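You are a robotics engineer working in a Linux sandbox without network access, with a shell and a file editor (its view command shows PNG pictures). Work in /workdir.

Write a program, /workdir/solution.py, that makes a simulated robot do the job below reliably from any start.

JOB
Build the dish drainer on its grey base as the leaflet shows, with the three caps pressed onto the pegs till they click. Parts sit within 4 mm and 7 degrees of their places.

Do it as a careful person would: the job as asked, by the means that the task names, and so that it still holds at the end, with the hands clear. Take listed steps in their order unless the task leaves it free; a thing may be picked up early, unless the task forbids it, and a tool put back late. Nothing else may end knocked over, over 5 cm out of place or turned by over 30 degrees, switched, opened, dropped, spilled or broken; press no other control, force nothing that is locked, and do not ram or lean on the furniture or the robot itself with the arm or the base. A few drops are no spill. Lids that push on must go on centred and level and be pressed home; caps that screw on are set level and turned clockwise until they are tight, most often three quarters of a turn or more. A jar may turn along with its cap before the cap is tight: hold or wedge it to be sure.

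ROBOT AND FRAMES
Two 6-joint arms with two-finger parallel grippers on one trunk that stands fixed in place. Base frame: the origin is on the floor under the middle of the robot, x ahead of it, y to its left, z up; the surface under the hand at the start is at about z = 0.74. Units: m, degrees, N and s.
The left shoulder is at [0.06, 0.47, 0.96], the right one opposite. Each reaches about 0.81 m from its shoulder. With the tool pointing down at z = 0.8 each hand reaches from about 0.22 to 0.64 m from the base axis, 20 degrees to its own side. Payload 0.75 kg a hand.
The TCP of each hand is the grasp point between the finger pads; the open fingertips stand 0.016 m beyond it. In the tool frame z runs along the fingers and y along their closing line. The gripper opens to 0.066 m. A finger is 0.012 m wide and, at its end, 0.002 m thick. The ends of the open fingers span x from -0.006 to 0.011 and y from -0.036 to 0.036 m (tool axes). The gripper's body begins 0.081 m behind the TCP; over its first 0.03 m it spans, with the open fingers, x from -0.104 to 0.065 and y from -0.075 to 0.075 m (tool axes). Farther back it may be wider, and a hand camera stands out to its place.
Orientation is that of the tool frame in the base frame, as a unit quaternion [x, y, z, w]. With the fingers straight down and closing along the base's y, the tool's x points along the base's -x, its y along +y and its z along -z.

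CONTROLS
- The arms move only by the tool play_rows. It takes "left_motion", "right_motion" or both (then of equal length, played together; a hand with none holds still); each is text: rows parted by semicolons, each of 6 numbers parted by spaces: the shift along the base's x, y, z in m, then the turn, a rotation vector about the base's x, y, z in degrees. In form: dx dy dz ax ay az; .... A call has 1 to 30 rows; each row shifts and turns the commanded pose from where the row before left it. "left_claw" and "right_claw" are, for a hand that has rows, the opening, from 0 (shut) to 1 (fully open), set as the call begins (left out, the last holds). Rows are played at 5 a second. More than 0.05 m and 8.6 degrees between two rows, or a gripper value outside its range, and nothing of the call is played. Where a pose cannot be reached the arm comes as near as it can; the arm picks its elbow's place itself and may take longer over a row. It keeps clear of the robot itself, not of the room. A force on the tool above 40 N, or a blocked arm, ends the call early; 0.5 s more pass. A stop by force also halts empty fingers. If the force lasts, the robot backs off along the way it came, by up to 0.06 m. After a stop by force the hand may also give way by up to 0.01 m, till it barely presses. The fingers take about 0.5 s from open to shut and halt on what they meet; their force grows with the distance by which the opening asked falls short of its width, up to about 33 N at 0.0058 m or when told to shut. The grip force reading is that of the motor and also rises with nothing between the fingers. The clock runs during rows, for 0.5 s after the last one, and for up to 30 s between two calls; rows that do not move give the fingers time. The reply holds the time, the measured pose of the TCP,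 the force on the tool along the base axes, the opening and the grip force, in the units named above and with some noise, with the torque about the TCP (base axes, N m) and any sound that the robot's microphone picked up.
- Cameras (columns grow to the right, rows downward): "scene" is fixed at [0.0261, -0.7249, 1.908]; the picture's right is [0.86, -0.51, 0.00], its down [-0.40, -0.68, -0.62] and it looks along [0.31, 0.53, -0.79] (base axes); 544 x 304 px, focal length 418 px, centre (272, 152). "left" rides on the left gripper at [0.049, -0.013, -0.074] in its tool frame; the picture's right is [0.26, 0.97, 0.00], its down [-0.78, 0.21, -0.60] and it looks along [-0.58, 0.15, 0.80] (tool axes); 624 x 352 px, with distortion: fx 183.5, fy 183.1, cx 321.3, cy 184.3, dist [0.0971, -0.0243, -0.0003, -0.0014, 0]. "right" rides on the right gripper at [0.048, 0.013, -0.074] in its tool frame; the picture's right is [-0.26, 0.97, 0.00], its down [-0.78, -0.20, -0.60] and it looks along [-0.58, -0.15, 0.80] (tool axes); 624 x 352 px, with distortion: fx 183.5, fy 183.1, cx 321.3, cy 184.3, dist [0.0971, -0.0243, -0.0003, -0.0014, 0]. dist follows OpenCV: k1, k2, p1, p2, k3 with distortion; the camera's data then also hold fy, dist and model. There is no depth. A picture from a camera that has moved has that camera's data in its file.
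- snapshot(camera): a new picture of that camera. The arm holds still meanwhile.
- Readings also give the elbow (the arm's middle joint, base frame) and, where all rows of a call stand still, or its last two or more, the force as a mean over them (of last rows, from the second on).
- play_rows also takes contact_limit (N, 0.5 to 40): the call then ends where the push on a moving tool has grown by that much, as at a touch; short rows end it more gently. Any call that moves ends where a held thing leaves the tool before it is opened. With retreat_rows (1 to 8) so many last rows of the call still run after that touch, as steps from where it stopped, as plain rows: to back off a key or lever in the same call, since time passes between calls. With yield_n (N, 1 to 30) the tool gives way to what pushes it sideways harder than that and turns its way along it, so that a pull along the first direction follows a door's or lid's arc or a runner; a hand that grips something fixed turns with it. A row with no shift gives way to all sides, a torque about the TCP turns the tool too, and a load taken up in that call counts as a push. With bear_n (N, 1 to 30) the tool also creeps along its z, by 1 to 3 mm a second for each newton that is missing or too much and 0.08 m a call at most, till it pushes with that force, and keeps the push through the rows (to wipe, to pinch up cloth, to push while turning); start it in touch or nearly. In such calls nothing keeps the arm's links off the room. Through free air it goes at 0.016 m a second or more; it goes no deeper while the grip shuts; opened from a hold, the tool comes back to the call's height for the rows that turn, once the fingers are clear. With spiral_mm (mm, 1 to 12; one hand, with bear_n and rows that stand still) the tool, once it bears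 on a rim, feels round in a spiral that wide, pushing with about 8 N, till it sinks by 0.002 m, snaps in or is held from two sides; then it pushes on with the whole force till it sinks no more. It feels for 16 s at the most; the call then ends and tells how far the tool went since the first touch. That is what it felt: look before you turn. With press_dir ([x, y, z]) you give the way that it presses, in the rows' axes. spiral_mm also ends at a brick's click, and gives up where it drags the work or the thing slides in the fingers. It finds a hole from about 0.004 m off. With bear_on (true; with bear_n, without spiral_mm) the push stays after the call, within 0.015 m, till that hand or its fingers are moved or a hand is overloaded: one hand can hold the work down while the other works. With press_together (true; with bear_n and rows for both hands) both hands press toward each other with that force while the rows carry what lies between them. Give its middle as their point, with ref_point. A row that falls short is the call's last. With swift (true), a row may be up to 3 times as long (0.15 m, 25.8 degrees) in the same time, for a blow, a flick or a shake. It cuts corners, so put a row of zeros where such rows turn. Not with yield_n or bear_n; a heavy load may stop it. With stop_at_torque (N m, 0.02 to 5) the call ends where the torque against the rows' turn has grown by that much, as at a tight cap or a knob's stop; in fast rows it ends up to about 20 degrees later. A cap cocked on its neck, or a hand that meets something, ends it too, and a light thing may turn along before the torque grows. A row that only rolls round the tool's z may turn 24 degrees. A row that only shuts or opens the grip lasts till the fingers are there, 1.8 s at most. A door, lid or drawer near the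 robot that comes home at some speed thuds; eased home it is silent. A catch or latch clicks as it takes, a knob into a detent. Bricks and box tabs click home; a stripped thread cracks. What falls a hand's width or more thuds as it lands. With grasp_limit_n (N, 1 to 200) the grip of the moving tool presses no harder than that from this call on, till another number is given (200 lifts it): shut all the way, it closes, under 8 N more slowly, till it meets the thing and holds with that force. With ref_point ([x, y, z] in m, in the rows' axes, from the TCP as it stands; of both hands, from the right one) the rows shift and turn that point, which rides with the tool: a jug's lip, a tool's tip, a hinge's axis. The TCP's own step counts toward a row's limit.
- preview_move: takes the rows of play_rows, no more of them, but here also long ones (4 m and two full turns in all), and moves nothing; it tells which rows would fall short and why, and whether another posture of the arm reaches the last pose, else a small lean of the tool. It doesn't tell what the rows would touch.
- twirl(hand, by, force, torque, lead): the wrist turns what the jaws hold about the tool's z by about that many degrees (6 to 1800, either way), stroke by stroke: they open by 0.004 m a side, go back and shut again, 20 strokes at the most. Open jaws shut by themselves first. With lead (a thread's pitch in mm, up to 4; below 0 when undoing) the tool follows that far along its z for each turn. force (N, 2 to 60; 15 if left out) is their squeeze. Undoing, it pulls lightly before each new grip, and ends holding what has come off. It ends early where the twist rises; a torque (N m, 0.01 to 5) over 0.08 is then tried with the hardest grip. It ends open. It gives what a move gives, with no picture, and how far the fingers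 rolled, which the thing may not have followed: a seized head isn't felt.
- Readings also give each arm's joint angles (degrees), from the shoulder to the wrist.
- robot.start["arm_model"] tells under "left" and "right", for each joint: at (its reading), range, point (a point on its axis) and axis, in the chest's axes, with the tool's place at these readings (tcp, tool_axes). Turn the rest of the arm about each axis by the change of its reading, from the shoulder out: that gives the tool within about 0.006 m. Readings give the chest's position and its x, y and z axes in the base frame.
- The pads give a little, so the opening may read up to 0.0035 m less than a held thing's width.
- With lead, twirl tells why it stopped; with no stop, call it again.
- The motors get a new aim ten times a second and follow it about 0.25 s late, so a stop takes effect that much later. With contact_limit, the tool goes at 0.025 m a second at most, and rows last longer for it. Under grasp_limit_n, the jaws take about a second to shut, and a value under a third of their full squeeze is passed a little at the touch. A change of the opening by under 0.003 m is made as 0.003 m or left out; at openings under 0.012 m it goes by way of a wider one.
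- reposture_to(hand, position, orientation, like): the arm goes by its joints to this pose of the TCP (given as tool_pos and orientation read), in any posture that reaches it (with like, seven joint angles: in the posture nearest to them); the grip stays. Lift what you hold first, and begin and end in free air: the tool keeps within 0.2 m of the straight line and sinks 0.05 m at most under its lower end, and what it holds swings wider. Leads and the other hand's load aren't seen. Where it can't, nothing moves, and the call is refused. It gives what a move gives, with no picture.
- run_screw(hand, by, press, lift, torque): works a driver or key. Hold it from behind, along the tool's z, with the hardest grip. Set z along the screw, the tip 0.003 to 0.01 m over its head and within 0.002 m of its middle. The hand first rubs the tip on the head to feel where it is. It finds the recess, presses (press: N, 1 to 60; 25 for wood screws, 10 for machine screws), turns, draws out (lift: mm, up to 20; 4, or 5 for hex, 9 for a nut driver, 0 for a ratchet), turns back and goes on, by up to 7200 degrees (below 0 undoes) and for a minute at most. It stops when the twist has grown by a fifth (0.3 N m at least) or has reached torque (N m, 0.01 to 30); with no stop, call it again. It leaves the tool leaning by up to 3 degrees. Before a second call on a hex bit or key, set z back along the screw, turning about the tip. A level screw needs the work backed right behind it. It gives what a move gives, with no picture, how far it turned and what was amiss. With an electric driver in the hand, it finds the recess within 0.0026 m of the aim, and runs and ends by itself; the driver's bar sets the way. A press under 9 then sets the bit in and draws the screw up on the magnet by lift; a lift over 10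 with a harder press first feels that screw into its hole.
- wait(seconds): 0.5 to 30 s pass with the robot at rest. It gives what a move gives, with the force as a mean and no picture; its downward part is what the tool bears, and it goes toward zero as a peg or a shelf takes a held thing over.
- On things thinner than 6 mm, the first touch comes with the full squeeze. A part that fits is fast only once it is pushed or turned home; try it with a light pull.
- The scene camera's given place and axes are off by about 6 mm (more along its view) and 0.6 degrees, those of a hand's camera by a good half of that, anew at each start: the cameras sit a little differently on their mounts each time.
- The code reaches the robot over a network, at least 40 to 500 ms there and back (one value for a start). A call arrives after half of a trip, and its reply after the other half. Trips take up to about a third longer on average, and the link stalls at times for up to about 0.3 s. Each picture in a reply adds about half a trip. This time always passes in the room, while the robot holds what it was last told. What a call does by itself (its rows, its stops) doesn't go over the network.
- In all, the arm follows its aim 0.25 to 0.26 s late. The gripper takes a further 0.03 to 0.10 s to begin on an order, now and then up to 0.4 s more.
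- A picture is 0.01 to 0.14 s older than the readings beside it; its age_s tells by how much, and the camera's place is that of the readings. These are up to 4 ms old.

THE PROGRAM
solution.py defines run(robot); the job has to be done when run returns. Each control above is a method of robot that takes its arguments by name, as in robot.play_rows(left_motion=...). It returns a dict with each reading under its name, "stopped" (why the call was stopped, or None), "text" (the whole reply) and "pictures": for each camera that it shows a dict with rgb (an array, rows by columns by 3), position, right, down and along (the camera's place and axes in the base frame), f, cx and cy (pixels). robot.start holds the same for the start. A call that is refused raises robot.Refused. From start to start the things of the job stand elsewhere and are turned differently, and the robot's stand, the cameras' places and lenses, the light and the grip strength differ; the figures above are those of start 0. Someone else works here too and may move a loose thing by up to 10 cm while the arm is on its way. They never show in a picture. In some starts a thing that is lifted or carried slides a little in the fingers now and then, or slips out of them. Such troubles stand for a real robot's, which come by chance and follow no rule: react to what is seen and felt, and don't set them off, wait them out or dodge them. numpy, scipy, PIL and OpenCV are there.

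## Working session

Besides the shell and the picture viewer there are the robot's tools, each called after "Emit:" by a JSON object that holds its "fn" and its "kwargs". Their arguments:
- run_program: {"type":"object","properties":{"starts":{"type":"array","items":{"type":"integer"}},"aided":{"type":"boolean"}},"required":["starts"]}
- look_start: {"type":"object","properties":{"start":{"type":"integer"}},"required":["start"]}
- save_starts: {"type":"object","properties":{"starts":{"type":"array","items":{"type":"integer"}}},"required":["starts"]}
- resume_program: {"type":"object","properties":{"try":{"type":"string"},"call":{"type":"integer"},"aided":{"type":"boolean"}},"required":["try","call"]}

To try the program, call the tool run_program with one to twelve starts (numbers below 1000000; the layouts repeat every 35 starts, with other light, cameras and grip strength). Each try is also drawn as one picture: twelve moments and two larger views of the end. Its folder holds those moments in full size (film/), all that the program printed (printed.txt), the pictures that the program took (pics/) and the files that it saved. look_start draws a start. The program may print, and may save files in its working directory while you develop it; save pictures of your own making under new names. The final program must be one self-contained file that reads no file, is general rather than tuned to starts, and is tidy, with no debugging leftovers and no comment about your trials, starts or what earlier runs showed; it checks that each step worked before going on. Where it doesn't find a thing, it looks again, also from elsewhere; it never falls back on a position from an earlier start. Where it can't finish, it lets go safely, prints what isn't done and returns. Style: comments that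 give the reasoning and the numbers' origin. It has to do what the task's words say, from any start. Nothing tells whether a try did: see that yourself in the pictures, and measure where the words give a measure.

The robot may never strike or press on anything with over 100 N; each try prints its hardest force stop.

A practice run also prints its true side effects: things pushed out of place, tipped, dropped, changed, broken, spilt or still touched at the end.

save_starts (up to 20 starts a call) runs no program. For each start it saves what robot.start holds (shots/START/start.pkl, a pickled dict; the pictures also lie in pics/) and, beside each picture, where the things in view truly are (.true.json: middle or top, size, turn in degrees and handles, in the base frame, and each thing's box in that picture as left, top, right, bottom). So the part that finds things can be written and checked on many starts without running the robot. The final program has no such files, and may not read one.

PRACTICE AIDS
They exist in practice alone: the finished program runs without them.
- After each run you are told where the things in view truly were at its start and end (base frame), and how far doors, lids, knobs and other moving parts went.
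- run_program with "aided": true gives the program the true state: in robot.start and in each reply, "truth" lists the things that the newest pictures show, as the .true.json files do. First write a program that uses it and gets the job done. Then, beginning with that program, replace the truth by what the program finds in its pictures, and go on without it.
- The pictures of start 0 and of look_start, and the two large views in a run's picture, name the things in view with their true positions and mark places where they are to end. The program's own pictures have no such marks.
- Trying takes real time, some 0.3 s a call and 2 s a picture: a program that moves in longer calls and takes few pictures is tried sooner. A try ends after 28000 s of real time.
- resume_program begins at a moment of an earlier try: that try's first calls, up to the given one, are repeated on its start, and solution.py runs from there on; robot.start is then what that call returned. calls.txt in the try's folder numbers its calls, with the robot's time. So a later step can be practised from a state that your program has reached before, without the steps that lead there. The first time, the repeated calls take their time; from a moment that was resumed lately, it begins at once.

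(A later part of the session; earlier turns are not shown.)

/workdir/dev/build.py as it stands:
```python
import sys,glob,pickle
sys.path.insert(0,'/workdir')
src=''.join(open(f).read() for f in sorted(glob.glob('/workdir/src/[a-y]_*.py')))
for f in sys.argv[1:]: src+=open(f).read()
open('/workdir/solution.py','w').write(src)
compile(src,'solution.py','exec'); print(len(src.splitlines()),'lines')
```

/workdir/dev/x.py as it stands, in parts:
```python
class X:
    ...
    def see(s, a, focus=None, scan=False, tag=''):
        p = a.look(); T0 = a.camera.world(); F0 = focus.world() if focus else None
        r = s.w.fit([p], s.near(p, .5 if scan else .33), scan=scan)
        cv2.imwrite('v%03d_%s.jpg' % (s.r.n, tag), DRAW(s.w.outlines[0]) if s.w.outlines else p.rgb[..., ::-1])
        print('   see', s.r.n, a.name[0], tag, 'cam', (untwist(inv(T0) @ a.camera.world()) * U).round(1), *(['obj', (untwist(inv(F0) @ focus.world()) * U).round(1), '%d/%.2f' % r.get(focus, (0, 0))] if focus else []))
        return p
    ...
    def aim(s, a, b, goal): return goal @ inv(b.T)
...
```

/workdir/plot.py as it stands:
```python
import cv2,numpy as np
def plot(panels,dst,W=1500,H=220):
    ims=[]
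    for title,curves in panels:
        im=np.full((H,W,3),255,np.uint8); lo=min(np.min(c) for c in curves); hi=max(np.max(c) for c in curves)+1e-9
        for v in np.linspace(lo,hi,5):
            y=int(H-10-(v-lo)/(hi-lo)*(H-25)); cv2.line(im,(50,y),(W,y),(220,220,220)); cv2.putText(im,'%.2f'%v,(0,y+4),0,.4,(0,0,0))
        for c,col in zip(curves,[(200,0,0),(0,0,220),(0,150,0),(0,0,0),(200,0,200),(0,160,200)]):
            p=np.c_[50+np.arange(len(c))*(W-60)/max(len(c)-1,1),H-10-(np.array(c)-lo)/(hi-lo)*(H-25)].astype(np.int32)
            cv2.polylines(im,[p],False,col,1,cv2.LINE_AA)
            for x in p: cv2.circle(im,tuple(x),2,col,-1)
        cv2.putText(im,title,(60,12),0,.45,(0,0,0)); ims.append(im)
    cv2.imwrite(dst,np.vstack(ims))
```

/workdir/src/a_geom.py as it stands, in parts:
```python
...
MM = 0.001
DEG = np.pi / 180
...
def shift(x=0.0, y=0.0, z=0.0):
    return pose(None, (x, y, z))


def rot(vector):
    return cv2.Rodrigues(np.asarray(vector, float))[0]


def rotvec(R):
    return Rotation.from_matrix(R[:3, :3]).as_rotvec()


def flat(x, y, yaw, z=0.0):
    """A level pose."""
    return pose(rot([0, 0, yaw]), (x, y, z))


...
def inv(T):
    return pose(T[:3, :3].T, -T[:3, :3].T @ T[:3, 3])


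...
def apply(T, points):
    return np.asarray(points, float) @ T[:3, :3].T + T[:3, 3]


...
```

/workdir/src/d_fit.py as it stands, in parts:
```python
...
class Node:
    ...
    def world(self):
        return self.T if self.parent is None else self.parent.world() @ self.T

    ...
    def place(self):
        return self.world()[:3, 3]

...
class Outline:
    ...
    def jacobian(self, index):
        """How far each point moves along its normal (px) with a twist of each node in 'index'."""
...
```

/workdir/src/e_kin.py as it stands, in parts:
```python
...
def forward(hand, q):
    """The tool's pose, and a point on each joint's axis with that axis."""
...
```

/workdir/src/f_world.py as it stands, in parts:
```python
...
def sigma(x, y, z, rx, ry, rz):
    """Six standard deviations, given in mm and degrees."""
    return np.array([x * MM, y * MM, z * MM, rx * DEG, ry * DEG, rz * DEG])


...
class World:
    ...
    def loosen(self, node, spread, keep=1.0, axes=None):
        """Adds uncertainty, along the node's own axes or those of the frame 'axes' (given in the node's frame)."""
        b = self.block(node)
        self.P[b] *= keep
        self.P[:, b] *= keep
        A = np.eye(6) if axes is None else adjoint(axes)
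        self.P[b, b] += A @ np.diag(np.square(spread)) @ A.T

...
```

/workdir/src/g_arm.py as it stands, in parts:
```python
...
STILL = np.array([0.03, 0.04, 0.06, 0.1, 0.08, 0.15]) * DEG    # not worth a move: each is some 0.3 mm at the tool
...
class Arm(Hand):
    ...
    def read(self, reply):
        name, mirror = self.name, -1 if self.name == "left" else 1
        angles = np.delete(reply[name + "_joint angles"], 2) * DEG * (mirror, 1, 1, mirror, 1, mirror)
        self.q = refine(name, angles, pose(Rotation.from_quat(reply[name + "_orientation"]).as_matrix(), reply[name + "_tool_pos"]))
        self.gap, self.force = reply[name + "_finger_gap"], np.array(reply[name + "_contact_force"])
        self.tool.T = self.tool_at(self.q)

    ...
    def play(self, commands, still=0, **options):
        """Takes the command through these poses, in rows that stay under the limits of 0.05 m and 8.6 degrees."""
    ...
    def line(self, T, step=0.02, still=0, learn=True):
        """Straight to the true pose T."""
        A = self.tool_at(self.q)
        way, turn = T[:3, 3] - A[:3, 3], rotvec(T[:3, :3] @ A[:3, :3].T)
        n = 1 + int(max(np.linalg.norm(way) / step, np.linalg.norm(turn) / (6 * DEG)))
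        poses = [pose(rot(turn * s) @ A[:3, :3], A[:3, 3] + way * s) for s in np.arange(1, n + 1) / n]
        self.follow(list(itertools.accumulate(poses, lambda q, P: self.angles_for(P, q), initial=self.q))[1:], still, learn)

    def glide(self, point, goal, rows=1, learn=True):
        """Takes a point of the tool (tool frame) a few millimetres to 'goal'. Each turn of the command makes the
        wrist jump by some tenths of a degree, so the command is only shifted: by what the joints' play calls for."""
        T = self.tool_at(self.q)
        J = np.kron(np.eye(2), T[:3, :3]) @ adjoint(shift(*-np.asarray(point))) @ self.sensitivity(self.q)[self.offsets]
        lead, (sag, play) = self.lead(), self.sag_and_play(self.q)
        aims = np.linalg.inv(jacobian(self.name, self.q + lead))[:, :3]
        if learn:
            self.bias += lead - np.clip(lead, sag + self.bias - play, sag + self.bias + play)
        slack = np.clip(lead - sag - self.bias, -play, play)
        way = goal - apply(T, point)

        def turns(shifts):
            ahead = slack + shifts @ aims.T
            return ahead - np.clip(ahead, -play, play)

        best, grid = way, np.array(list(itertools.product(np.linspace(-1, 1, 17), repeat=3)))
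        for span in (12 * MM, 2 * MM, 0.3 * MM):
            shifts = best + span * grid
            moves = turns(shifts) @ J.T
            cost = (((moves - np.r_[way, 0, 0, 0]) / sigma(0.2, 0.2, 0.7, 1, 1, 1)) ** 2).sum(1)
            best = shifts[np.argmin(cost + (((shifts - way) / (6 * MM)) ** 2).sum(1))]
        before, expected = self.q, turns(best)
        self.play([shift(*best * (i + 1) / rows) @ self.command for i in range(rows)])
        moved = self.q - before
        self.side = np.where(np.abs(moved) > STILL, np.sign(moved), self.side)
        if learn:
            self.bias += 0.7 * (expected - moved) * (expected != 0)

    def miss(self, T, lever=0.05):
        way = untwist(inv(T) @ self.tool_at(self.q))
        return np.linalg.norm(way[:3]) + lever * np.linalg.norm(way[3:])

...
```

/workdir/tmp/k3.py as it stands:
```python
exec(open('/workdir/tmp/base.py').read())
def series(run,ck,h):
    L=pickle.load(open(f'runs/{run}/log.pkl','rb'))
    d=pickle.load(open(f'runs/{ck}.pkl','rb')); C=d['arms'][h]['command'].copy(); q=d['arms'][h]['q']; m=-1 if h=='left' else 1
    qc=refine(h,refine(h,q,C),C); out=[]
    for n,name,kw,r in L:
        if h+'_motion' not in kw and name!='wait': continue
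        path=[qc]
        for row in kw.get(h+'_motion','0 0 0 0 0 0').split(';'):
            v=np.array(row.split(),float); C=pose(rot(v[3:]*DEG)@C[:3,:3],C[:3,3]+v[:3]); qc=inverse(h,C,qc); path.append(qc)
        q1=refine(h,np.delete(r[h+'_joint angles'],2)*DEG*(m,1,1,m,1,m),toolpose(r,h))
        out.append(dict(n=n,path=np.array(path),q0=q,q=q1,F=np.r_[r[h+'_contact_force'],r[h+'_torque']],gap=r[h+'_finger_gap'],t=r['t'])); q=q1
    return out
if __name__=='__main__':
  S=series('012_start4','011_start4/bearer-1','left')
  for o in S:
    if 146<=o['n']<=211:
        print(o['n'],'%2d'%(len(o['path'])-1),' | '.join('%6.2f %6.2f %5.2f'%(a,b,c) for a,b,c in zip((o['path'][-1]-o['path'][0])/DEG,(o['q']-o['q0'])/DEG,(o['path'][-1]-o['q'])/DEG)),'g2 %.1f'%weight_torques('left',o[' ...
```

```bash
cd /workdir; cat > tmp/f6.py <<'EOF'
exec(open('/workdir/tmp/base.py').read())
src=open('tmp/k3.py').read().split("if __name__")[0].split('\n',1)[1]; exec(src)
S=series('022_start4','017_start4/shown','right')
for o in S:
  if 427<=o['n']<=497:
    print(o['n'],'%2d'%(len(o['path'])-1),' | '.join('%6.2f %6.2f %5.2f'%(a,b,c) for a,b,c in zip((o['path'][-1]-o['path'][0])/DEG,(o['q']-o['q0'])/DEG,(o['path'][-1]-o['q'])/DEG)))
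EOF
python3 tmp/f6.py
```

```text
427  2   0.71   0.18  0.16 |  10.27   8.03 -0.25 | -15.64 -13.63 -1.71 |   0.29   0.12  0.25 |   6.35   5.99  0.01 |  -0.79  -0.04 -0.67
428  1  -0.78  -0.15 -0.47 |   0.89   1.18 -0.53 |   0.42  -0.44 -0.84 |   0.00   0.27 -0.03 |  -1.72  -1.30 -0.41 |  -0.10  -0.56 -0.21
429  1   0.37  -0.04 -0.07 |  -0.38   0.02 -0.94 |   1.67   0.48  0.34 |  -0.19  -0.11 -0.11 |  -1.30  -1.04 -0.67 |   0.42   0.16  0.04
430  1   0.02   0.03 -0.08 |  -0.18   0.01 -1.13 |   1.59   1.19  0.74 |   0.01  -0.09 -0.01 |  -1.41  -1.15 -0.93 |  -0.01   0.03 -0.01
431  1  -0.15  -0.03 -0.20 |  -0.03   0.02 -1.17 |   1.13   1.39  0.49 |   0.12   0.11 -0.00 |  -1.10  -1.23 -0.81 |  -0.23  -0.09 -0.15
432  2  -0.10   0.02 -0.32 |   1.13   0.76 -0.81 |  -0.69  -0.02 -0.17 |   0.08   0.07  0.01 |  -0.44  -0.64 -0.61 |  -0.15   0.02 -0.32
433  2   0.40  -0.04  0.12 |  -0.34   0.14 -1.28 |   1.36   0.20  0.99 |  -0.23   0.00 -0.23 |  -1.03  -0.63 -1.01 |   0.49  -0.08  0.26
434  5  -0.58   0.04 -0.51 |  -2.05  -0.82 -2.51 |  -2.78  -0.89 -0.90 |   0.37  -0.23  0.37 |   2.89   1.82  0.06 |  -0.18   0.52 -0.45
435  3   0.04  -0.06 -0.40 |  -9.12  -8.90 -2.73 |  13.43  11.58  0.94 |  -0.23  -0.12  0.26 |  -2.83  -2.15 -0.61 |  -0.24  -0.09 -0.59
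437  2   0.67   0.11  0.15 |  10.38   8.50 -0.84 | -16.43 -14.73 -0.76 |   0.09   0.01  0.34 |   7.35   7.10 -0.36 |   0.05  -0.31 -0.24
438  1  -0.71   0.01 -0.56 |   0.50   0.86 -1.21 |   1.71  -0.28  1.24 |   0.12   0.15  0.31 |  -1.84  -0.91 -1.29 |   0.47   0.50 -0.26
439  1  -0.07  -0.13 -0.50 |   0.16   0.10 -1.14 |   0.78   0.85  1.16 |   0.06   0.04  0.34 |  -0.93  -0.96 -1.26 |  -0.13  -0.01 -0.38
440  1   0.74  -0.01  0.25 |   0.23   0.35 -1.27 |   0.38   0.52  1.02 |  -0.42  -0.20  0.12 |  -0.63  -0.71 -1.18 |   0.91   0.59 -0.06
441  1   0.11   0.17  0.20 |   1.17   1.13 -1.23 |  -3.11  -2.09  0.00 |  -0.10  -0.13  0.16 |   1.94   1.48 -0.72 |   0.19   0.29 -0.15
442  2  -0.15  -0.02  0.07 |  -0.60   0.11 -1.95 |   2.17   0.89  1.28 |   0.11   0.06  0.20 |  -1.56  -1.19 -1.10 |  -0.22  -0.05 -0.32
443  2  -0.34   0.03 -0.30 |   0.27  -0.04 -1.64 |   1.35   1.55  1.08 |   0.23   0.07  0.36 |  -1.61  -1.74 -0.96 |  -0.48  -0.19 -0.61
444  5   0.51   0.01  0.20 |  -2.34  -0.98 -3.01 |  -2.89  -1.47 -0.33 |  -0.25  -0.03  0.14 |   3.13   2.27 -0.11 |  -0.04  -0.36 -0.29
445  3  -0.79  -0.17 -0.41 | -10.14 -10.49 -2.66 |  15.97  15.25  0.39 |   0.38   0.30  0.22 |  -5.40  -5.15 -0.36 |  -0.91  -0.85 -0.36
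447  2   0.71   0.05  0.25 |  10.57   8.42 -0.51 | -16.82 -14.48 -1.95 |  -0.27  -0.22  0.17 |   7.32   6.36  0.60 |   0.70   0.34  0.00
448  1  -0.00  -0.02  0.26 |   0.85   0.86 -0.52 |   0.25  -0.76 -0.94 |   0.33   0.37  0.14 |  -1.51  -1.09  0.17 |   0.02  -0.04  0.07
449  1  -0.13   0.03  0.10 |  -1.12   0.05 -1.68 |   2.52   1.97 -0.39 |   0.11   0.05  0.19 |  -1.40  -1.39  0.16 |  -0.22   0.04 -0.19
450  1  -0.73  -0.21 -0.41 |   1.41   0.04 -0.32 |  -0.92   0.00 -1.31 |   0.45   0.49  0.15 |  -0.46  -0.67  0.37 |  -0.93  -0.65 -0.47
451  1   0.49  -0.03  0.11 |  -1.10  -0.05 -1.37 |   2.22   1.60 -0.69 |  -0.26  -0.15  0.04 |  -1.14  -1.04  0.28 |   0.57   0.03  0.06
452  2  -0.34  -0.04 -0.20 |   0.66  -0.03 -0.68 |   1.37   0.70 -0.01 |   0.27   0.16  0.15 |  -2.02  -1.50 -0.24 |  -0.54   0.02 -0.50
453  3  -0.22  -0.00 -0.41 |  -2.12   0.07 -2.87 |  -2.09  -1.88 -0.22 |   0.04  -0.20  0.40 |   1.84   1.98 -0.38 |   0.07  -0.09 -0.34
454  3   0.95   0.32  0.22 |  -8.47  -8.55 -2.79 |  12.24  11.10  0.92 |  -1.00  -0.53 -0.08 |  -1.67  -1.63 -0.43 |   1.08   0.85 -0.11
456  2  -0.03   0.03  0.16 |  10.13   8.10 -0.76 | -15.78 -13.52 -1.35 |   0.01  -0.20  0.12 |   6.68   6.10  0.15 |  -0.68  -0.30 -0.48
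457  1  -0.68  -0.07 -0.45 |   0.53   0.95 -1.18 |   1.91   0.02  0.55 |   0.22   0.06  0.28 |  -1.97  -1.22 -0.61 |  -0.02  -0.24 -0.27
458  1   0.76  -0.01  0.32 |   0.43   0.77 -1.52 |  -0.22   0.10  0.23 |  -0.42  -0.35  0.21 |  -0.23  -0.13 -0.71 |   0.92   0.78 -0.12
459  1   0.17   0.29  0.21 |   1.28   1.20 -1.44 |  -3.63  -3.41  0.01 |  -0.13  -0.15  0.23 |   2.35   2.21 -0.58 |   0.26   0.36 -0.22
460  1  -0.04   0.01  0.16 |  -1.08   0.06 -2.58 |   2.31   1.37  0.96 |   0.04  -0.00  0.27 |  -1.24  -0.93 -0.89 |  -0.07  -0.06 -0.24
461  2  -0.75  -0.06 -0.52 |   1.79   0.57 -1.36 |  -1.38  -0.70  0.28 |   0.42   0.25  0.44 |  -0.39  -0.42 -0.86 |  -0.92  -0.57 -0.60
462  2   0.09  -0.08 -0.36 |  -2.27  -0.66 -2.98 |  -1.41  -1.23  0.11 |  -0.02   0.25  0.17 |   1.69   1.37 -0.54 |  -0.07  -0.33 -0.33
463  3  -0.23  -0.13 -0.46 | -11.75 -12.38 -2.36 |  19.42  19.49  0.04 |   0.36   0.39  0.14 |  -7.65  -7.87 -0.32 |  -0.33  -0.43 -0.24
465  2   0.67  -0.09  0.29 |  10.91   9.34 -0.79 | -17.23 -16.35 -0.84 |  -0.36  -0.26  0.05 |   7.34   7.17 -0.15 |   0.62   0.47 -0.09
466  1   0.04   0.01  0.32 |   0.62   0.96 -1.12 |   2.36   0.75  0.76 |  -0.01   0.05 -0.01 |  -2.08  -1.77 -0.45 |  -0.02  -0.06 -0.06
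467  1  -0.62   0.01 -0.31 |   0.11  -0.03 -0.98 |   0.73   1.34  0.15 |   0.37   0.29  0.07 |  -0.82  -1.08 -0.19 |  -0.79  -0.77 -0.08
468  1   0.49   0.02  0.16 |   0.22   0.01 -0.78 |   0.05   0.21 -0.01 |  -0.27  -0.07 -0.13 |  -0.28  -0.29 -0.19 |   0.59   0.17  0.34
469  1  -0.05  -0.03  0.14 |   0.44   0.62 -0.96 |  -0.05  -0.05 -0.01 |   0.04  -0.01 -0.08 |  -0.38  -0.38 -0.20 |  -0.08  -0.01  0.28
470  2  -0.24   0.10 -0.20 |   0.52   0.30 -0.74 |  -0.13  -0.10 -0.05 |   0.14  -0.06  0.12 |  -0.38  -0.31 -0.27 |  -0.31   0.09 -0.12
471  2  -0.30  -0.02 -0.48 |   1.07   1.26 -0.93 |  -1.58  -0.88 -0.74 |   0.16   0.09  0.20 |   0.52   0.29 -0.05 |  -0.36  -0.26 -0.22
472  5   0.80   0.13  0.18 |  -2.78  -0.84 -2.88 |  -1.98  -2.48 -0.24 |  -0.12  -0.02  0.10 |   2.93   3.39 -0.50 |   0.05   0.02 -0.19
473  3  -0.73  -0.09 -0.46 | -10.56 -10.96 -2.48 |  17.05  16.58  0.23 |  -0.40  -0.61  0.31 |  -6.16  -6.21 -0.45 |   1.42   1.29 -0.06
475  2  -0.03  -0.01 -0.49 |  10.53   9.14 -1.08 | -16.87 -16.26 -0.38 |   0.40   0.20  0.51 |   7.08   7.26 -0.63 |  -0.75   0.01 -0.83
476  1  -0.04  -0.01 -0.51 |   0.37   0.40 -1.11 |   2.83   1.52  0.93 |   0.11   0.05  0.57 |  -2.45  -2.08 -1.00 |  -0.26  -0.33 -0.76
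477  1   0.10  -0.02 -0.39 |   0.25   0.21 -1.07 |   0.74   1.20  0.47 |  -0.03   0.13  0.40 |  -1.00  -1.50 -0.49 |   0.09  -0.25 -0.43
478  1   0.31   0.01 -0.09 |   0.20   0.54 -1.40 |  -0.05  -0.03  0.45 |  -0.18  -0.02  0.25 |  -0.16  -0.01 -0.64 |   0.38   0.05 -0.09
479  1   0.16  -0.01  0.07 |   1.33   0.98 -1.05 |  -3.81  -2.88 -0.49 |  -0.14  -0.13  0.24 |   2.48   2.05 -0.21 |   0.28   0.24 -0.06
480  2  -0.02   0.00  0.05 |  -0.92   0.06 -2.03 |   3.07   1.54  1.04 |   0.05   0.06  0.23 |  -2.15  -1.71 -0.64 |  -0.09   0.04 -0.19
481  3  -0.53  -0.04 -0.45 |  -1.34  -0.04 -3.32 |  -2.56  -2.04  0.52 |  -0.02  -0.03  0.23 |   1.98   2.11 -0.76 |   0.16   0.03 -0.06
482  3  -0.04  -0.11 -0.38 | -10.56 -10.74 -3.14 |  16.99  16.05  1.46 |  -0.03   0.23 -0.03 |  -5.85  -5.77 -0.84 |  -0.70  -0.28 -0.49
484  2   0.71   0.02  0.31 |  10.19   8.14 -1.09 | -16.30 -14.33 -0.50 |   0.15   0.14 -0.02 |   6.80   6.10 -0.14 |   0.60  -0.12  0.23
485  1   0.06   0.30  0.07 |   0.67   0.90 -1.32 |   2.31   0.61  1.20 |  -0.24  -0.66  0.40 |  -2.02  -1.33 -0.83 |   0.14   0.81 -0.43
486  1  -0.79  -0.07 -0.65 |   1.50   1.75 -1.57 |  -3.34  -2.87  0.73 |   0.40   0.24  0.56 |   1.86   1.94 -0.91 |  -0.90  -0.58 -0.75
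487  1  -0.12  -0.15 -0.61 |  -1.05  -0.02 -2.61 |   2.15   2.00  0.89 |   0.09   0.31  0.33 |  -1.10  -1.29 -0.72 |  -0.18  -0.36 -0.58
488  1   0.46  -0.04 -0.11 |   1.45   0.05 -1.20 |  -2.12  -1.12 -0.11 |  -0.27  -0.00  0.07 |   0.66   0.47 -0.53 |   0.58   0.04 -0.03
489  2   0.00   0.00 -0.11 |  -0.66   0.05 -1.91 |   3.11   1.86  1.14 |   0.05  -0.01  0.13 |  -2.45  -2.28 -0.69 |  -0.08   0.06 -0.18
490  2  -0.06   0.02 -0.19 |   0.32  -0.11 -1.48 |   1.46   1.83  0.77 |   0.08   0.14  0.06 |  -1.78  -1.98 -0.49 |  -0.14  -0.03 -0.29
491  5  -0.41  -0.02 -0.58 |  -2.57  -0.91 -3.14 |  -2.77  -2.11  0.11 |   0.14  -0.06  0.27 |   3.04   3.24 -0.70 |  -0.13   0.11 -0.54
492  3   0.69   0.07  0.04 |  -9.94 -10.53 -2.55 |  15.86  15.40  0.57 |  -0.53  -0.56  0.29 |  -5.21  -5.25 -0.65 |   0.74   0.43 -0.23
494  2   0.05  -0.00  0.10 |  11.04   9.66 -1.17 | -18.13 -17.59  0.04 |  -0.03   0.04  0.21 |   8.14   8.20 -0.72 |   0.05   0.16 -0.35
495  1   0.03   0.01  0.11 |   0.41   0.29 -1.05 |   2.95   2.17  0.81 |  -0.02  -0.22  0.42 |  -2.46  -2.44 -0.74 |  -0.53  -0.19 -0.69
496  1   0.12   0.02  0.20 |   0.43   0.51 -1.13 |   0.29   0.29  0.82 |  -0.05  -0.02  0.39 |  -0.72  -0.80 -0.66 |   0.13   0.02 -0.59
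497  1  -0.68   0.00 -0.48 |   0.20   0.17 -1.09 |  -0.01   0.41  0.40 |   0.38   0.41  0.35 |  -0.18  -0.42 -0.42 |  -0.84  -0.89 -0.54
```

```bash
cd /workdir; export OMP_NUM_THREADS=1; cat > tmp/f7.py <<'EOF'
exec(open('/workdir/tmp/base.py').read())
src=open('tmp/k3.py').read().split("if __name__")[0].split('\n',1)[1]; exec(src)
from plot import plot
np.set_printoptions(precision=2)
S=series('021_start4','017_start4/shown','right')[3:]
# orientation of the aim, from the wrist's readings
E=[]
for o in S:
    c=o['path'][-1]; Ji=np.linalg.inv(jacobian('right',c)); r=(o['q']-c)[3:]-np.array([0.1,.25,-.15])*DEG
    d=np.linalg.solve(Ji[3:,3:],r); C=forward('right',c)[0]; R0=forward('right',S[0]['path'][-1])[0][:3,:3]
    E.append((rotvec(R0.T@rot(d)@C[:3,:3])/DEG,rotvec(R0.T@C[:3,:3])/DEG))
E=np.array(E); E=np.vstack([E[:100],E[180:]])
plot([('tool %s'%k,[E[:,1,j],E[:,0,j]]) for j,k in enumerate('xyz')],'tmp/a.png',1800,380)
EOF
python3 tmp/f7.py
```

```text
(no output)
```

View /workdir/tmp/a.png

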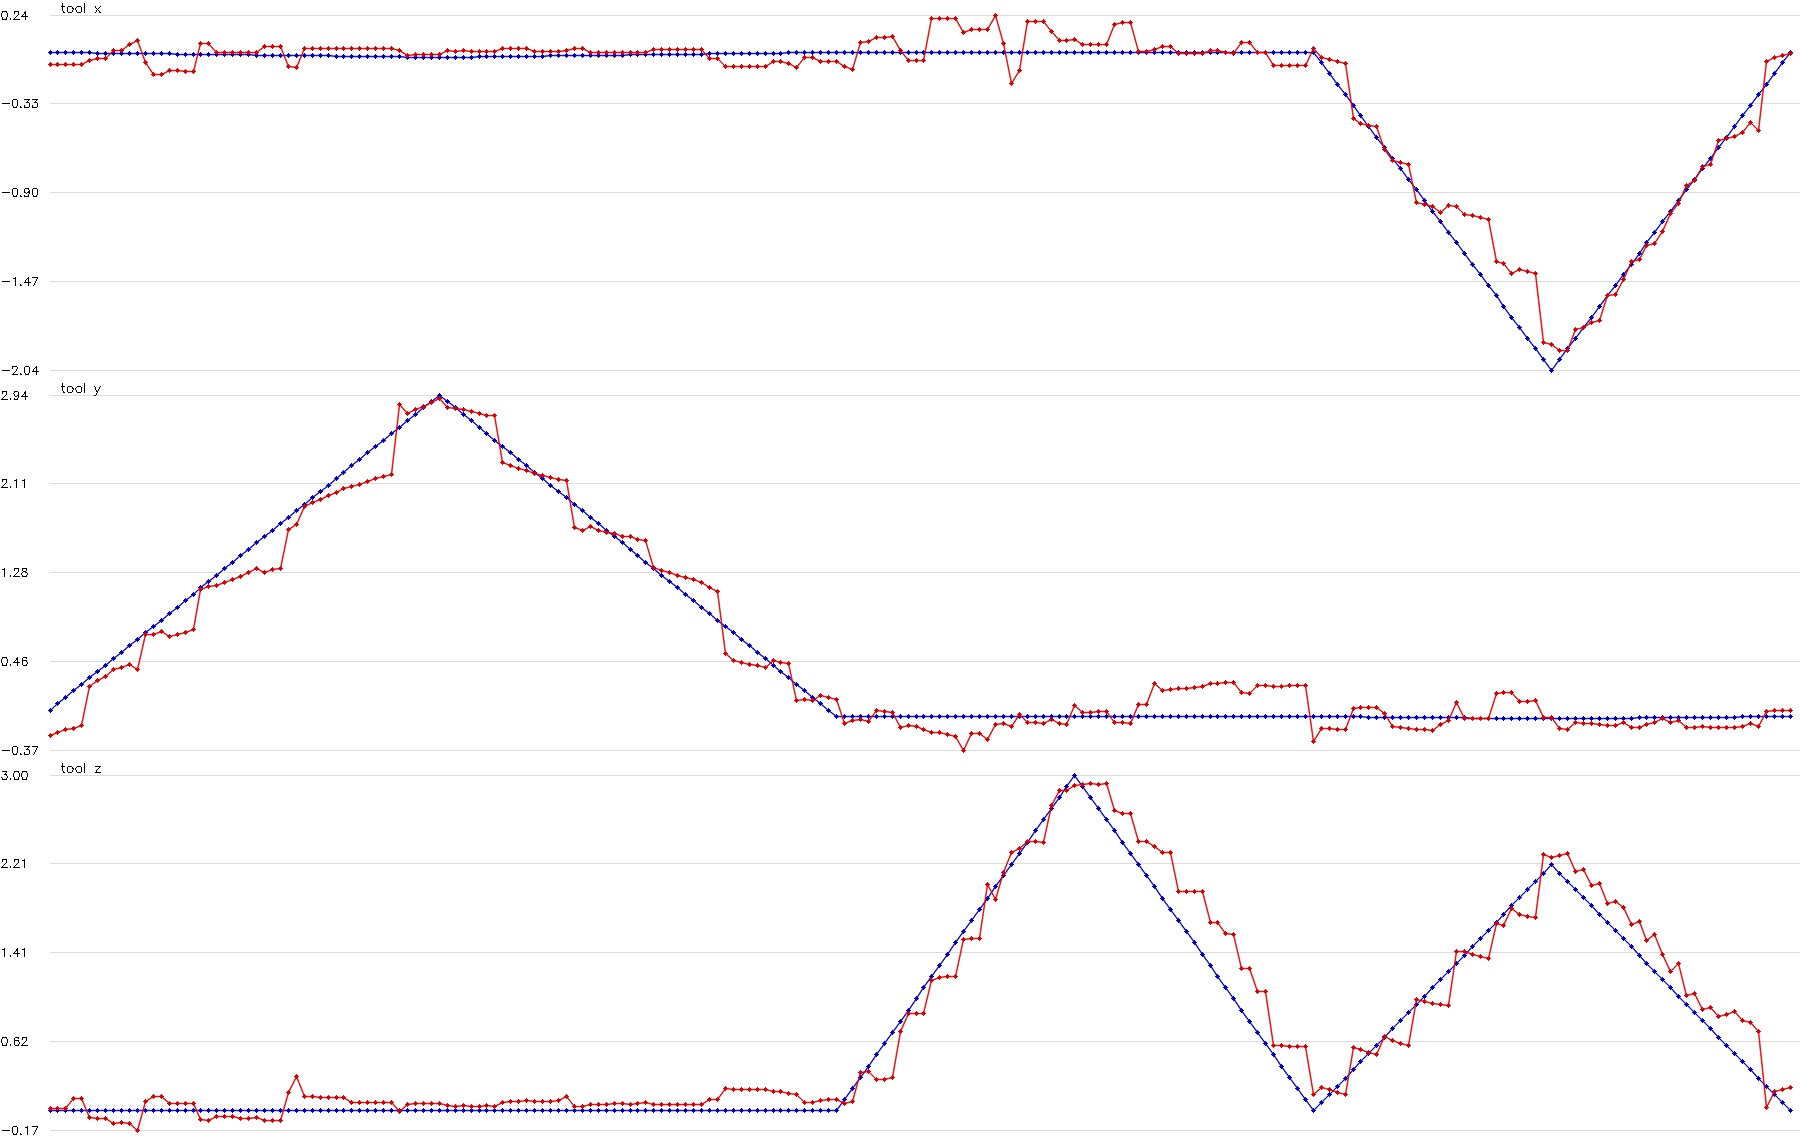

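```bash
cd /workdir; python3 - <<'EOF'
s=open('src/g_arm.py').read()
a=s.index('    def glide('); b=s.index('    def miss(')
s=s[:a]+'''    def glide(self, way, rows=1):
        """Shifts the command without turning it: each turn makes the wrist jump by some tenths of a degree.
        That is exact as long as no joint has to reverse."""
        before = self.q
        self.play([shift(*way * (i + 1) / rows) @ self.command for i in range(rows)])
        self.side = np.where(np.abs(self.q - before) > STILL, np.sign(self.q - before), self.side)

'''+s[b:]
open('src/g_arm.py','w').write(s)
EOF
cat > dev/e1.py <<'EOF'
START, CK = 4, ('017_start4', 'shown')
REACH = .596
def foot(b, goal): return (inv(goal) @ b.world())[:3, 3].round(4) * 1000
def main(x, w, L, R, tray):
    b = x.B['peg'][0]; rail = x.B['peg rail'][0]
    def goal(depth=.0, dx=0, dy=0):
        return flat(*apply(rail.world(), (.024, 0, .028))[:2], 49 * DEG, .785 - depth) @ shift(dx * MM, dy * MM)
    def on(h): return goal(-h * MM, -.55 * h - .5, .25 * h)
    for n in range(16):
        if n:
            R.line(x.aim(R, b, goal(depth=-.03, dx=-35)), .02); x.w.loosen(b, sigma(.5, .2, .5, .3, 2, .2), axes=inv(b.T)); x.see(R, b, True, 'show')
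        R.line(x.aim(R, b, on(28)), .02)
        R.line(x.aim(R, b, on(15)), .02); out = []
        def err():
            f = foot(b, goal()); return (f - [-.55 * f[2] - .5, .25 * f[2], 0]).round(1)
        out.append(err())
        for h in (8, 2.5):
            R.glide(on(h)[:3, 3] - b.place()); out.append(err())
        R.glide(on(-1)[:3, 3] - b.place()); f0 = foot(b, goal())
        R.glide(np.array([0, 0, -.004]), 2); f1 = foot(b, goal())
        if f1[2] < -1.5: R.glide(np.array([0, 0, -.006]), 2)
        print('TAP', n, *out, '->', f0, f1, foot(b, goal()))
        R.line(shift(0, 0, .008 - foot(b, goal())[2] * MM) @ R.tool.T, .004, learn=False)
EOF
python3 dev/build.py dev/harness.py dev/x.py dev/e1.py
```

```text
1168 lines
```

Emit:
{"fn": "resume_program", "kwargs": {"try": "017_start4", "call": 349}}

```text
start 4: the program ran to its end; ended at 569 s after 149 calls; force stops 0; side effects: drainer peg0 is still touched; picture: runs/023_start4/film.png
truly, at the start (base frame, m): drainer base middle [0.459, 0.038, 0.75], turned -92.0 degrees; notched bearer middle [0.37, 0.42, 0.753], turned -103.0 degrees; notched bearer middle [0.41, 0.515, 0.753], turned -87.0 degrees; hoop rail middle [0.407, 0.253, 0.754], turned 0.0 degrees; hoop rail middle [0.433, 0.302, 0.754], turned 2.0 degrees; peg rail middle [0.426, 0.356, 0.761], turned 1.0 degrees; plate hoop middle [0.528, -0.23, 0.794], turned -86.0 degrees; plate hoop middle [0.531, -0.274, 0.794], turned -86.0 degrees; plate hoop middle [0.535, -0.318, 0.794], turned -86.0 degrees; plate hoop middle [0.538, -0.361, 0.794], turned -86.0 degrees; plate hoop middle [0.541, -0.405, 0.794], turned -86.0 degrees; glass peg middle [0.437, -0.259, 0.8], turned -86.0 degrees; glass peg middle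 [0.442, -0.325, 0.8], turned -86.0 degrees; glass peg middle [0.447, -0.39, 0.8], turned -86.0 degrees; cutlery cup middle [0.325, -0.261, 0.785], turned -74.0 degrees; peg cap middle [0.286, -0.378, 0.749], turned 116.0 degrees
truly, at the end (base frame, m): drainer base middle [0.409, 0.044, 0.75], turned -91.0 degrees; notched bearer middle [0.411, 0.163, 0.759], turned -91.0 degrees; notched bearer middle [0.407, -0.077, 0.759], turned -91.0 degrees; hoop rail middle [0.333, 0.045, 0.771], turned -91.0 degrees; hoop rail middle [0.409, 0.043, 0.771], turned -91.0 degrees; peg rail middle [0.485, 0.041, 0.778], turned -91.0 degrees; plate hoop middle [0.538, -0.361, 0.794], turned -86.0 degrees; plate hoop middle [0.541, -0.405, 0.794], turned -86.0 degrees; glass peg middle [0.488, 0.017, 0.847], turned -34.0 degrees; glass peg middle [0.442, -0.325, 0.8], turned -86.0 degrees; glass peg middle [0.447, -0.39, 0.8], turned -86.0 degrees; cutlery cup middle [0.325, -0.261, 0.785], turned -74.0 degrees; peg cap middle [0.247, -0.108, 0.749], turned 126.0 degrees; leaflet middle [0.764, 0.06, 0.873], turned -97.0 degrees; hoop holder middle [0.507, -0.32, 0.752], turned -86.0 degrees
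0.6] [ 3.6  0.3 -0.6]
   see 386 r show cam [ 0.   0.2  0.  -0.  -0.   0. ] obj [-0.4 -0.1  0.2 -0.   0.5 -0. ] 16/0.93
TAP 4 [-2.3  1.5 12.2] [ 0.6 -0.9  8.4] [-0.2  0.3  1.9] -> [ 0.6  0.1 -0.1] [ 1.2  0.2 -2.2] [ 3.8  0.5 -3.9]
   see 396 r show cam [-0.  -0.2 -0.   0.  -0.  -0. ] obj [-1.4 -0.  -0.2  0.   1.  -0. ] 16/0.97
TAP 5 [-0.5 -0.2 15.4] [-0.2 -0.9  6.8] [ 0.1 -0.4  3.1] -> [ 0.9  0.5 -0.6] [ 2.5  0.7 -2.6] [ 4.1  0.8 -5.6]
   see 406 r show cam [ 0.1  0.1  0.  -0.  -0.   0. ] obj [-1.   0.   0.2 -0.   0.8 -0. ] 17/0.95
TAP 6 [ 0.8 -1.2 15.4] [0.3 0.  8. ] [-0.   1.2  3.2] -> [0.6 0.8 0.4] [ 3.2  0.3 -2.3] [ 3.7  0.6 -7.3]
   see 416 r show cam [-0.1 -0.2 -0.1  0.  -0.  -0. ] obj [-1.3  0.  -0.2  0.   0.9  0. ] 17/0.92
TAP 7 [-0.3  1.4 14.9] [ 1.1 -2.   8.1] [-1.6 -0.4  1.1] -> [ 1.5 -0.1  0.4] [ 2.3  0.1 -1. ] [ 2.3  0.1 -1. ]
   see 425 r show cam [ 0.1  0.  -0.1  0.  -0.   0. ] obj [-0.4  0.1  0.1 -0.   0.4 -0. ] 17/0.91
TAP 8 [ 0.3 -0.2 15.8] [-0.6  0.3  7.6] [ 1.6 -0.1  2.9] -> [ 1.   0.6 -0.5] [4.3 0.7 0.6] [4.3 0.7 0.6]
   see 434 r show cam [-0.  -0.1 -0.1  0.  -0.  -0. ] obj [-0.2 -0.  -0.1 -0.   0.2 -0. ] 17/0.88
TAP 9 [ 1.9  0.6 16.1] [-0.6  0.4  7. ] [ 2.5 -0.4  4. ] -> [ 3.1 -0.3  3.7] [ 3.9 -1.2  0.6] [ 3.9 -1.2  0.6]
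   see 443 r show cam [-0. -0. -0. -0. -0. -0.] obj [ 0. -0.  0.  0. -0. -0.] 18/0.86
TAP 10 [-2.4  1.1 13.1] [ 0.1 -0.9  8.4] [-1.   0.2  1.2] -> [0.2 0.3 0.3] [ 1.4  0.6 -1.1] [ 1.4  0.6 -1.1]
   see 452 r show cam [-0.1 -0.1 -0.1  0.  -0.  -0. ] obj [-0.2 -0.1 -0.1 -0.   0.2 -0. ] 17/0.87
TAP 11 [-1.2 -0.3 13.8] [0.5 0.4 7.9] [-2.4  0.8  1. ] -> [ 1.7 -0.8 -0.2] [ 2.5 -0.3 -0.7] [ 2.5 -0.3 -0.7]
   see 461 r show cam [ 0.1  0.1 -0.  -0.  -0.   0. ] obj [-0.   0.   0.1  0.   0.1 -0. ] 18/0.76
TAP 12 [-0.7  0.4 13.9] [-0.6 -0.6  7.8] [1.  0.8 2.7] -> [ 0.7  0.  -0.1] [ 2.  -0.8 -0.7] [ 2.  -0.8 -0.7]
   see 470 r show cam [ 0.1  0.1 -0.  -0.  -0.   0. ] obj [-0.1  0.1  0.2  0.   0.1 -0. ] 18/0.93
TAP 13 [-0.9  1.  14.8] [-0.5 -0.7  7.9] [ 0.5 -0.2  3. ] -> [ 0.9  0.5 -1.4] [ 1.6  0.5 -4.5] [ 4.8  0.4 -6. ]
   see 480 r show cam [ 0.  -0.  -0.1  0.  -0.  -0. ] obj [-1.5 -0.1 -0.  -0.1  1.  -0. ] 18/0.82
TAP 14 [-0.5 -1.5 14. ] [ 1.6 -0.4  9.3] [-1.2  1.5  2.4] -> [0.4 1.  0.7] [ 2.6  1.  -1.6] [ 4.4  0.6 -3.5]
   see 490 r show cam [ 0.1  0.1  0.  -0.   0.  -0. ] obj [-0.7  0.   0.3 -0.1  0.6 -0. ] 18/0.94
TAP 15 [ 1.7  0.5 17. ] [-0.7  0.6  8.1] [-0.8 -0.6  1.6] -> [ 0.7 -0.2  0.6] [ 2.1  0.2 -3.3] [ 4.1  0.3 -5.3]
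```

```bash
cd /workdir; cat runs/023_start4/printed.txt | sed 's/  */ /g; s/cam \[[^]]*\]//' | head -12 | cut -c1-300
```

```text
TAP 0 [-4.5 1. 11.8] [1.3 0.4 8.7] [ 2. -0.9 4.1] -> [ 0.1 0. -0.9] [ 1. 0.2 -4.5] [ 3.3 0.3 -7.5]
 see 359 r show  obj [-0.7 0. 0. 0.1 0.5 0. ] 16/0.82
TAP 1 [ 0.4 -0.6 14.5] [-0.2 0.3 7.9] [-0.5 1. 1.8] -> [0.2 0.6 0.2] [ 2. -0.6 -0.8] [ 2. -0.6 -0.8]
 see 368 r show  obj [-0.5 0.1 0.2 0. 0.4 -0. ] 15/0.90
TAP 2 [-1.5 2.1 13.8] [ 2.4 -1. 9. ] [-0.3 0.9 2.7] -> [ 1. -1. -0.5] [ 2.6 -0.7 -0.3] [ 2.6 -0.7 -0.3]
 see 377 r show  obj [-0.3 0.1 0.1 0. 0.2 -0. ] 16/0.90
TAP 3 [ 0.1 1.8 14.9] [ 1.4 -0.1 8.6] [-0.3 -0.3 2.8] -> [ 1.1 -0.1 -1.1] [ 3.6 0.3 -0.6] [ 3.6 0.3 -0.6]
 see 386 r show  obj [-0.4 -0.1 0.2 -0. 0.5 -0. ] 16/0.93
TAP 4 [-2.3 1.5 12.2] [ 0.6 -0.9 8.4] [-0.2 0.3 1.9] -> [ 0.6 0.1 -0.1] [ 1.2 0.2 -2.2] [ 3.8 0.5 -3.9]
 see 396 r show  obj [-1.4 -0. -0.2 0. 1. -0. ] 16/0.97
TAP 5 [-0.5 -0.2 15.4] [-0.2 -0.9 6.8] [ 0.1 -0.4 3.1] -> [ 0.9 0.5 -0.6] [ 2.5 0.7 -2.6] [ 4.1 0.8 -5.6]
 see 406 r show  obj [-1. 0. 0.2 -0. 0.8 -0. ] 17/0.95
```

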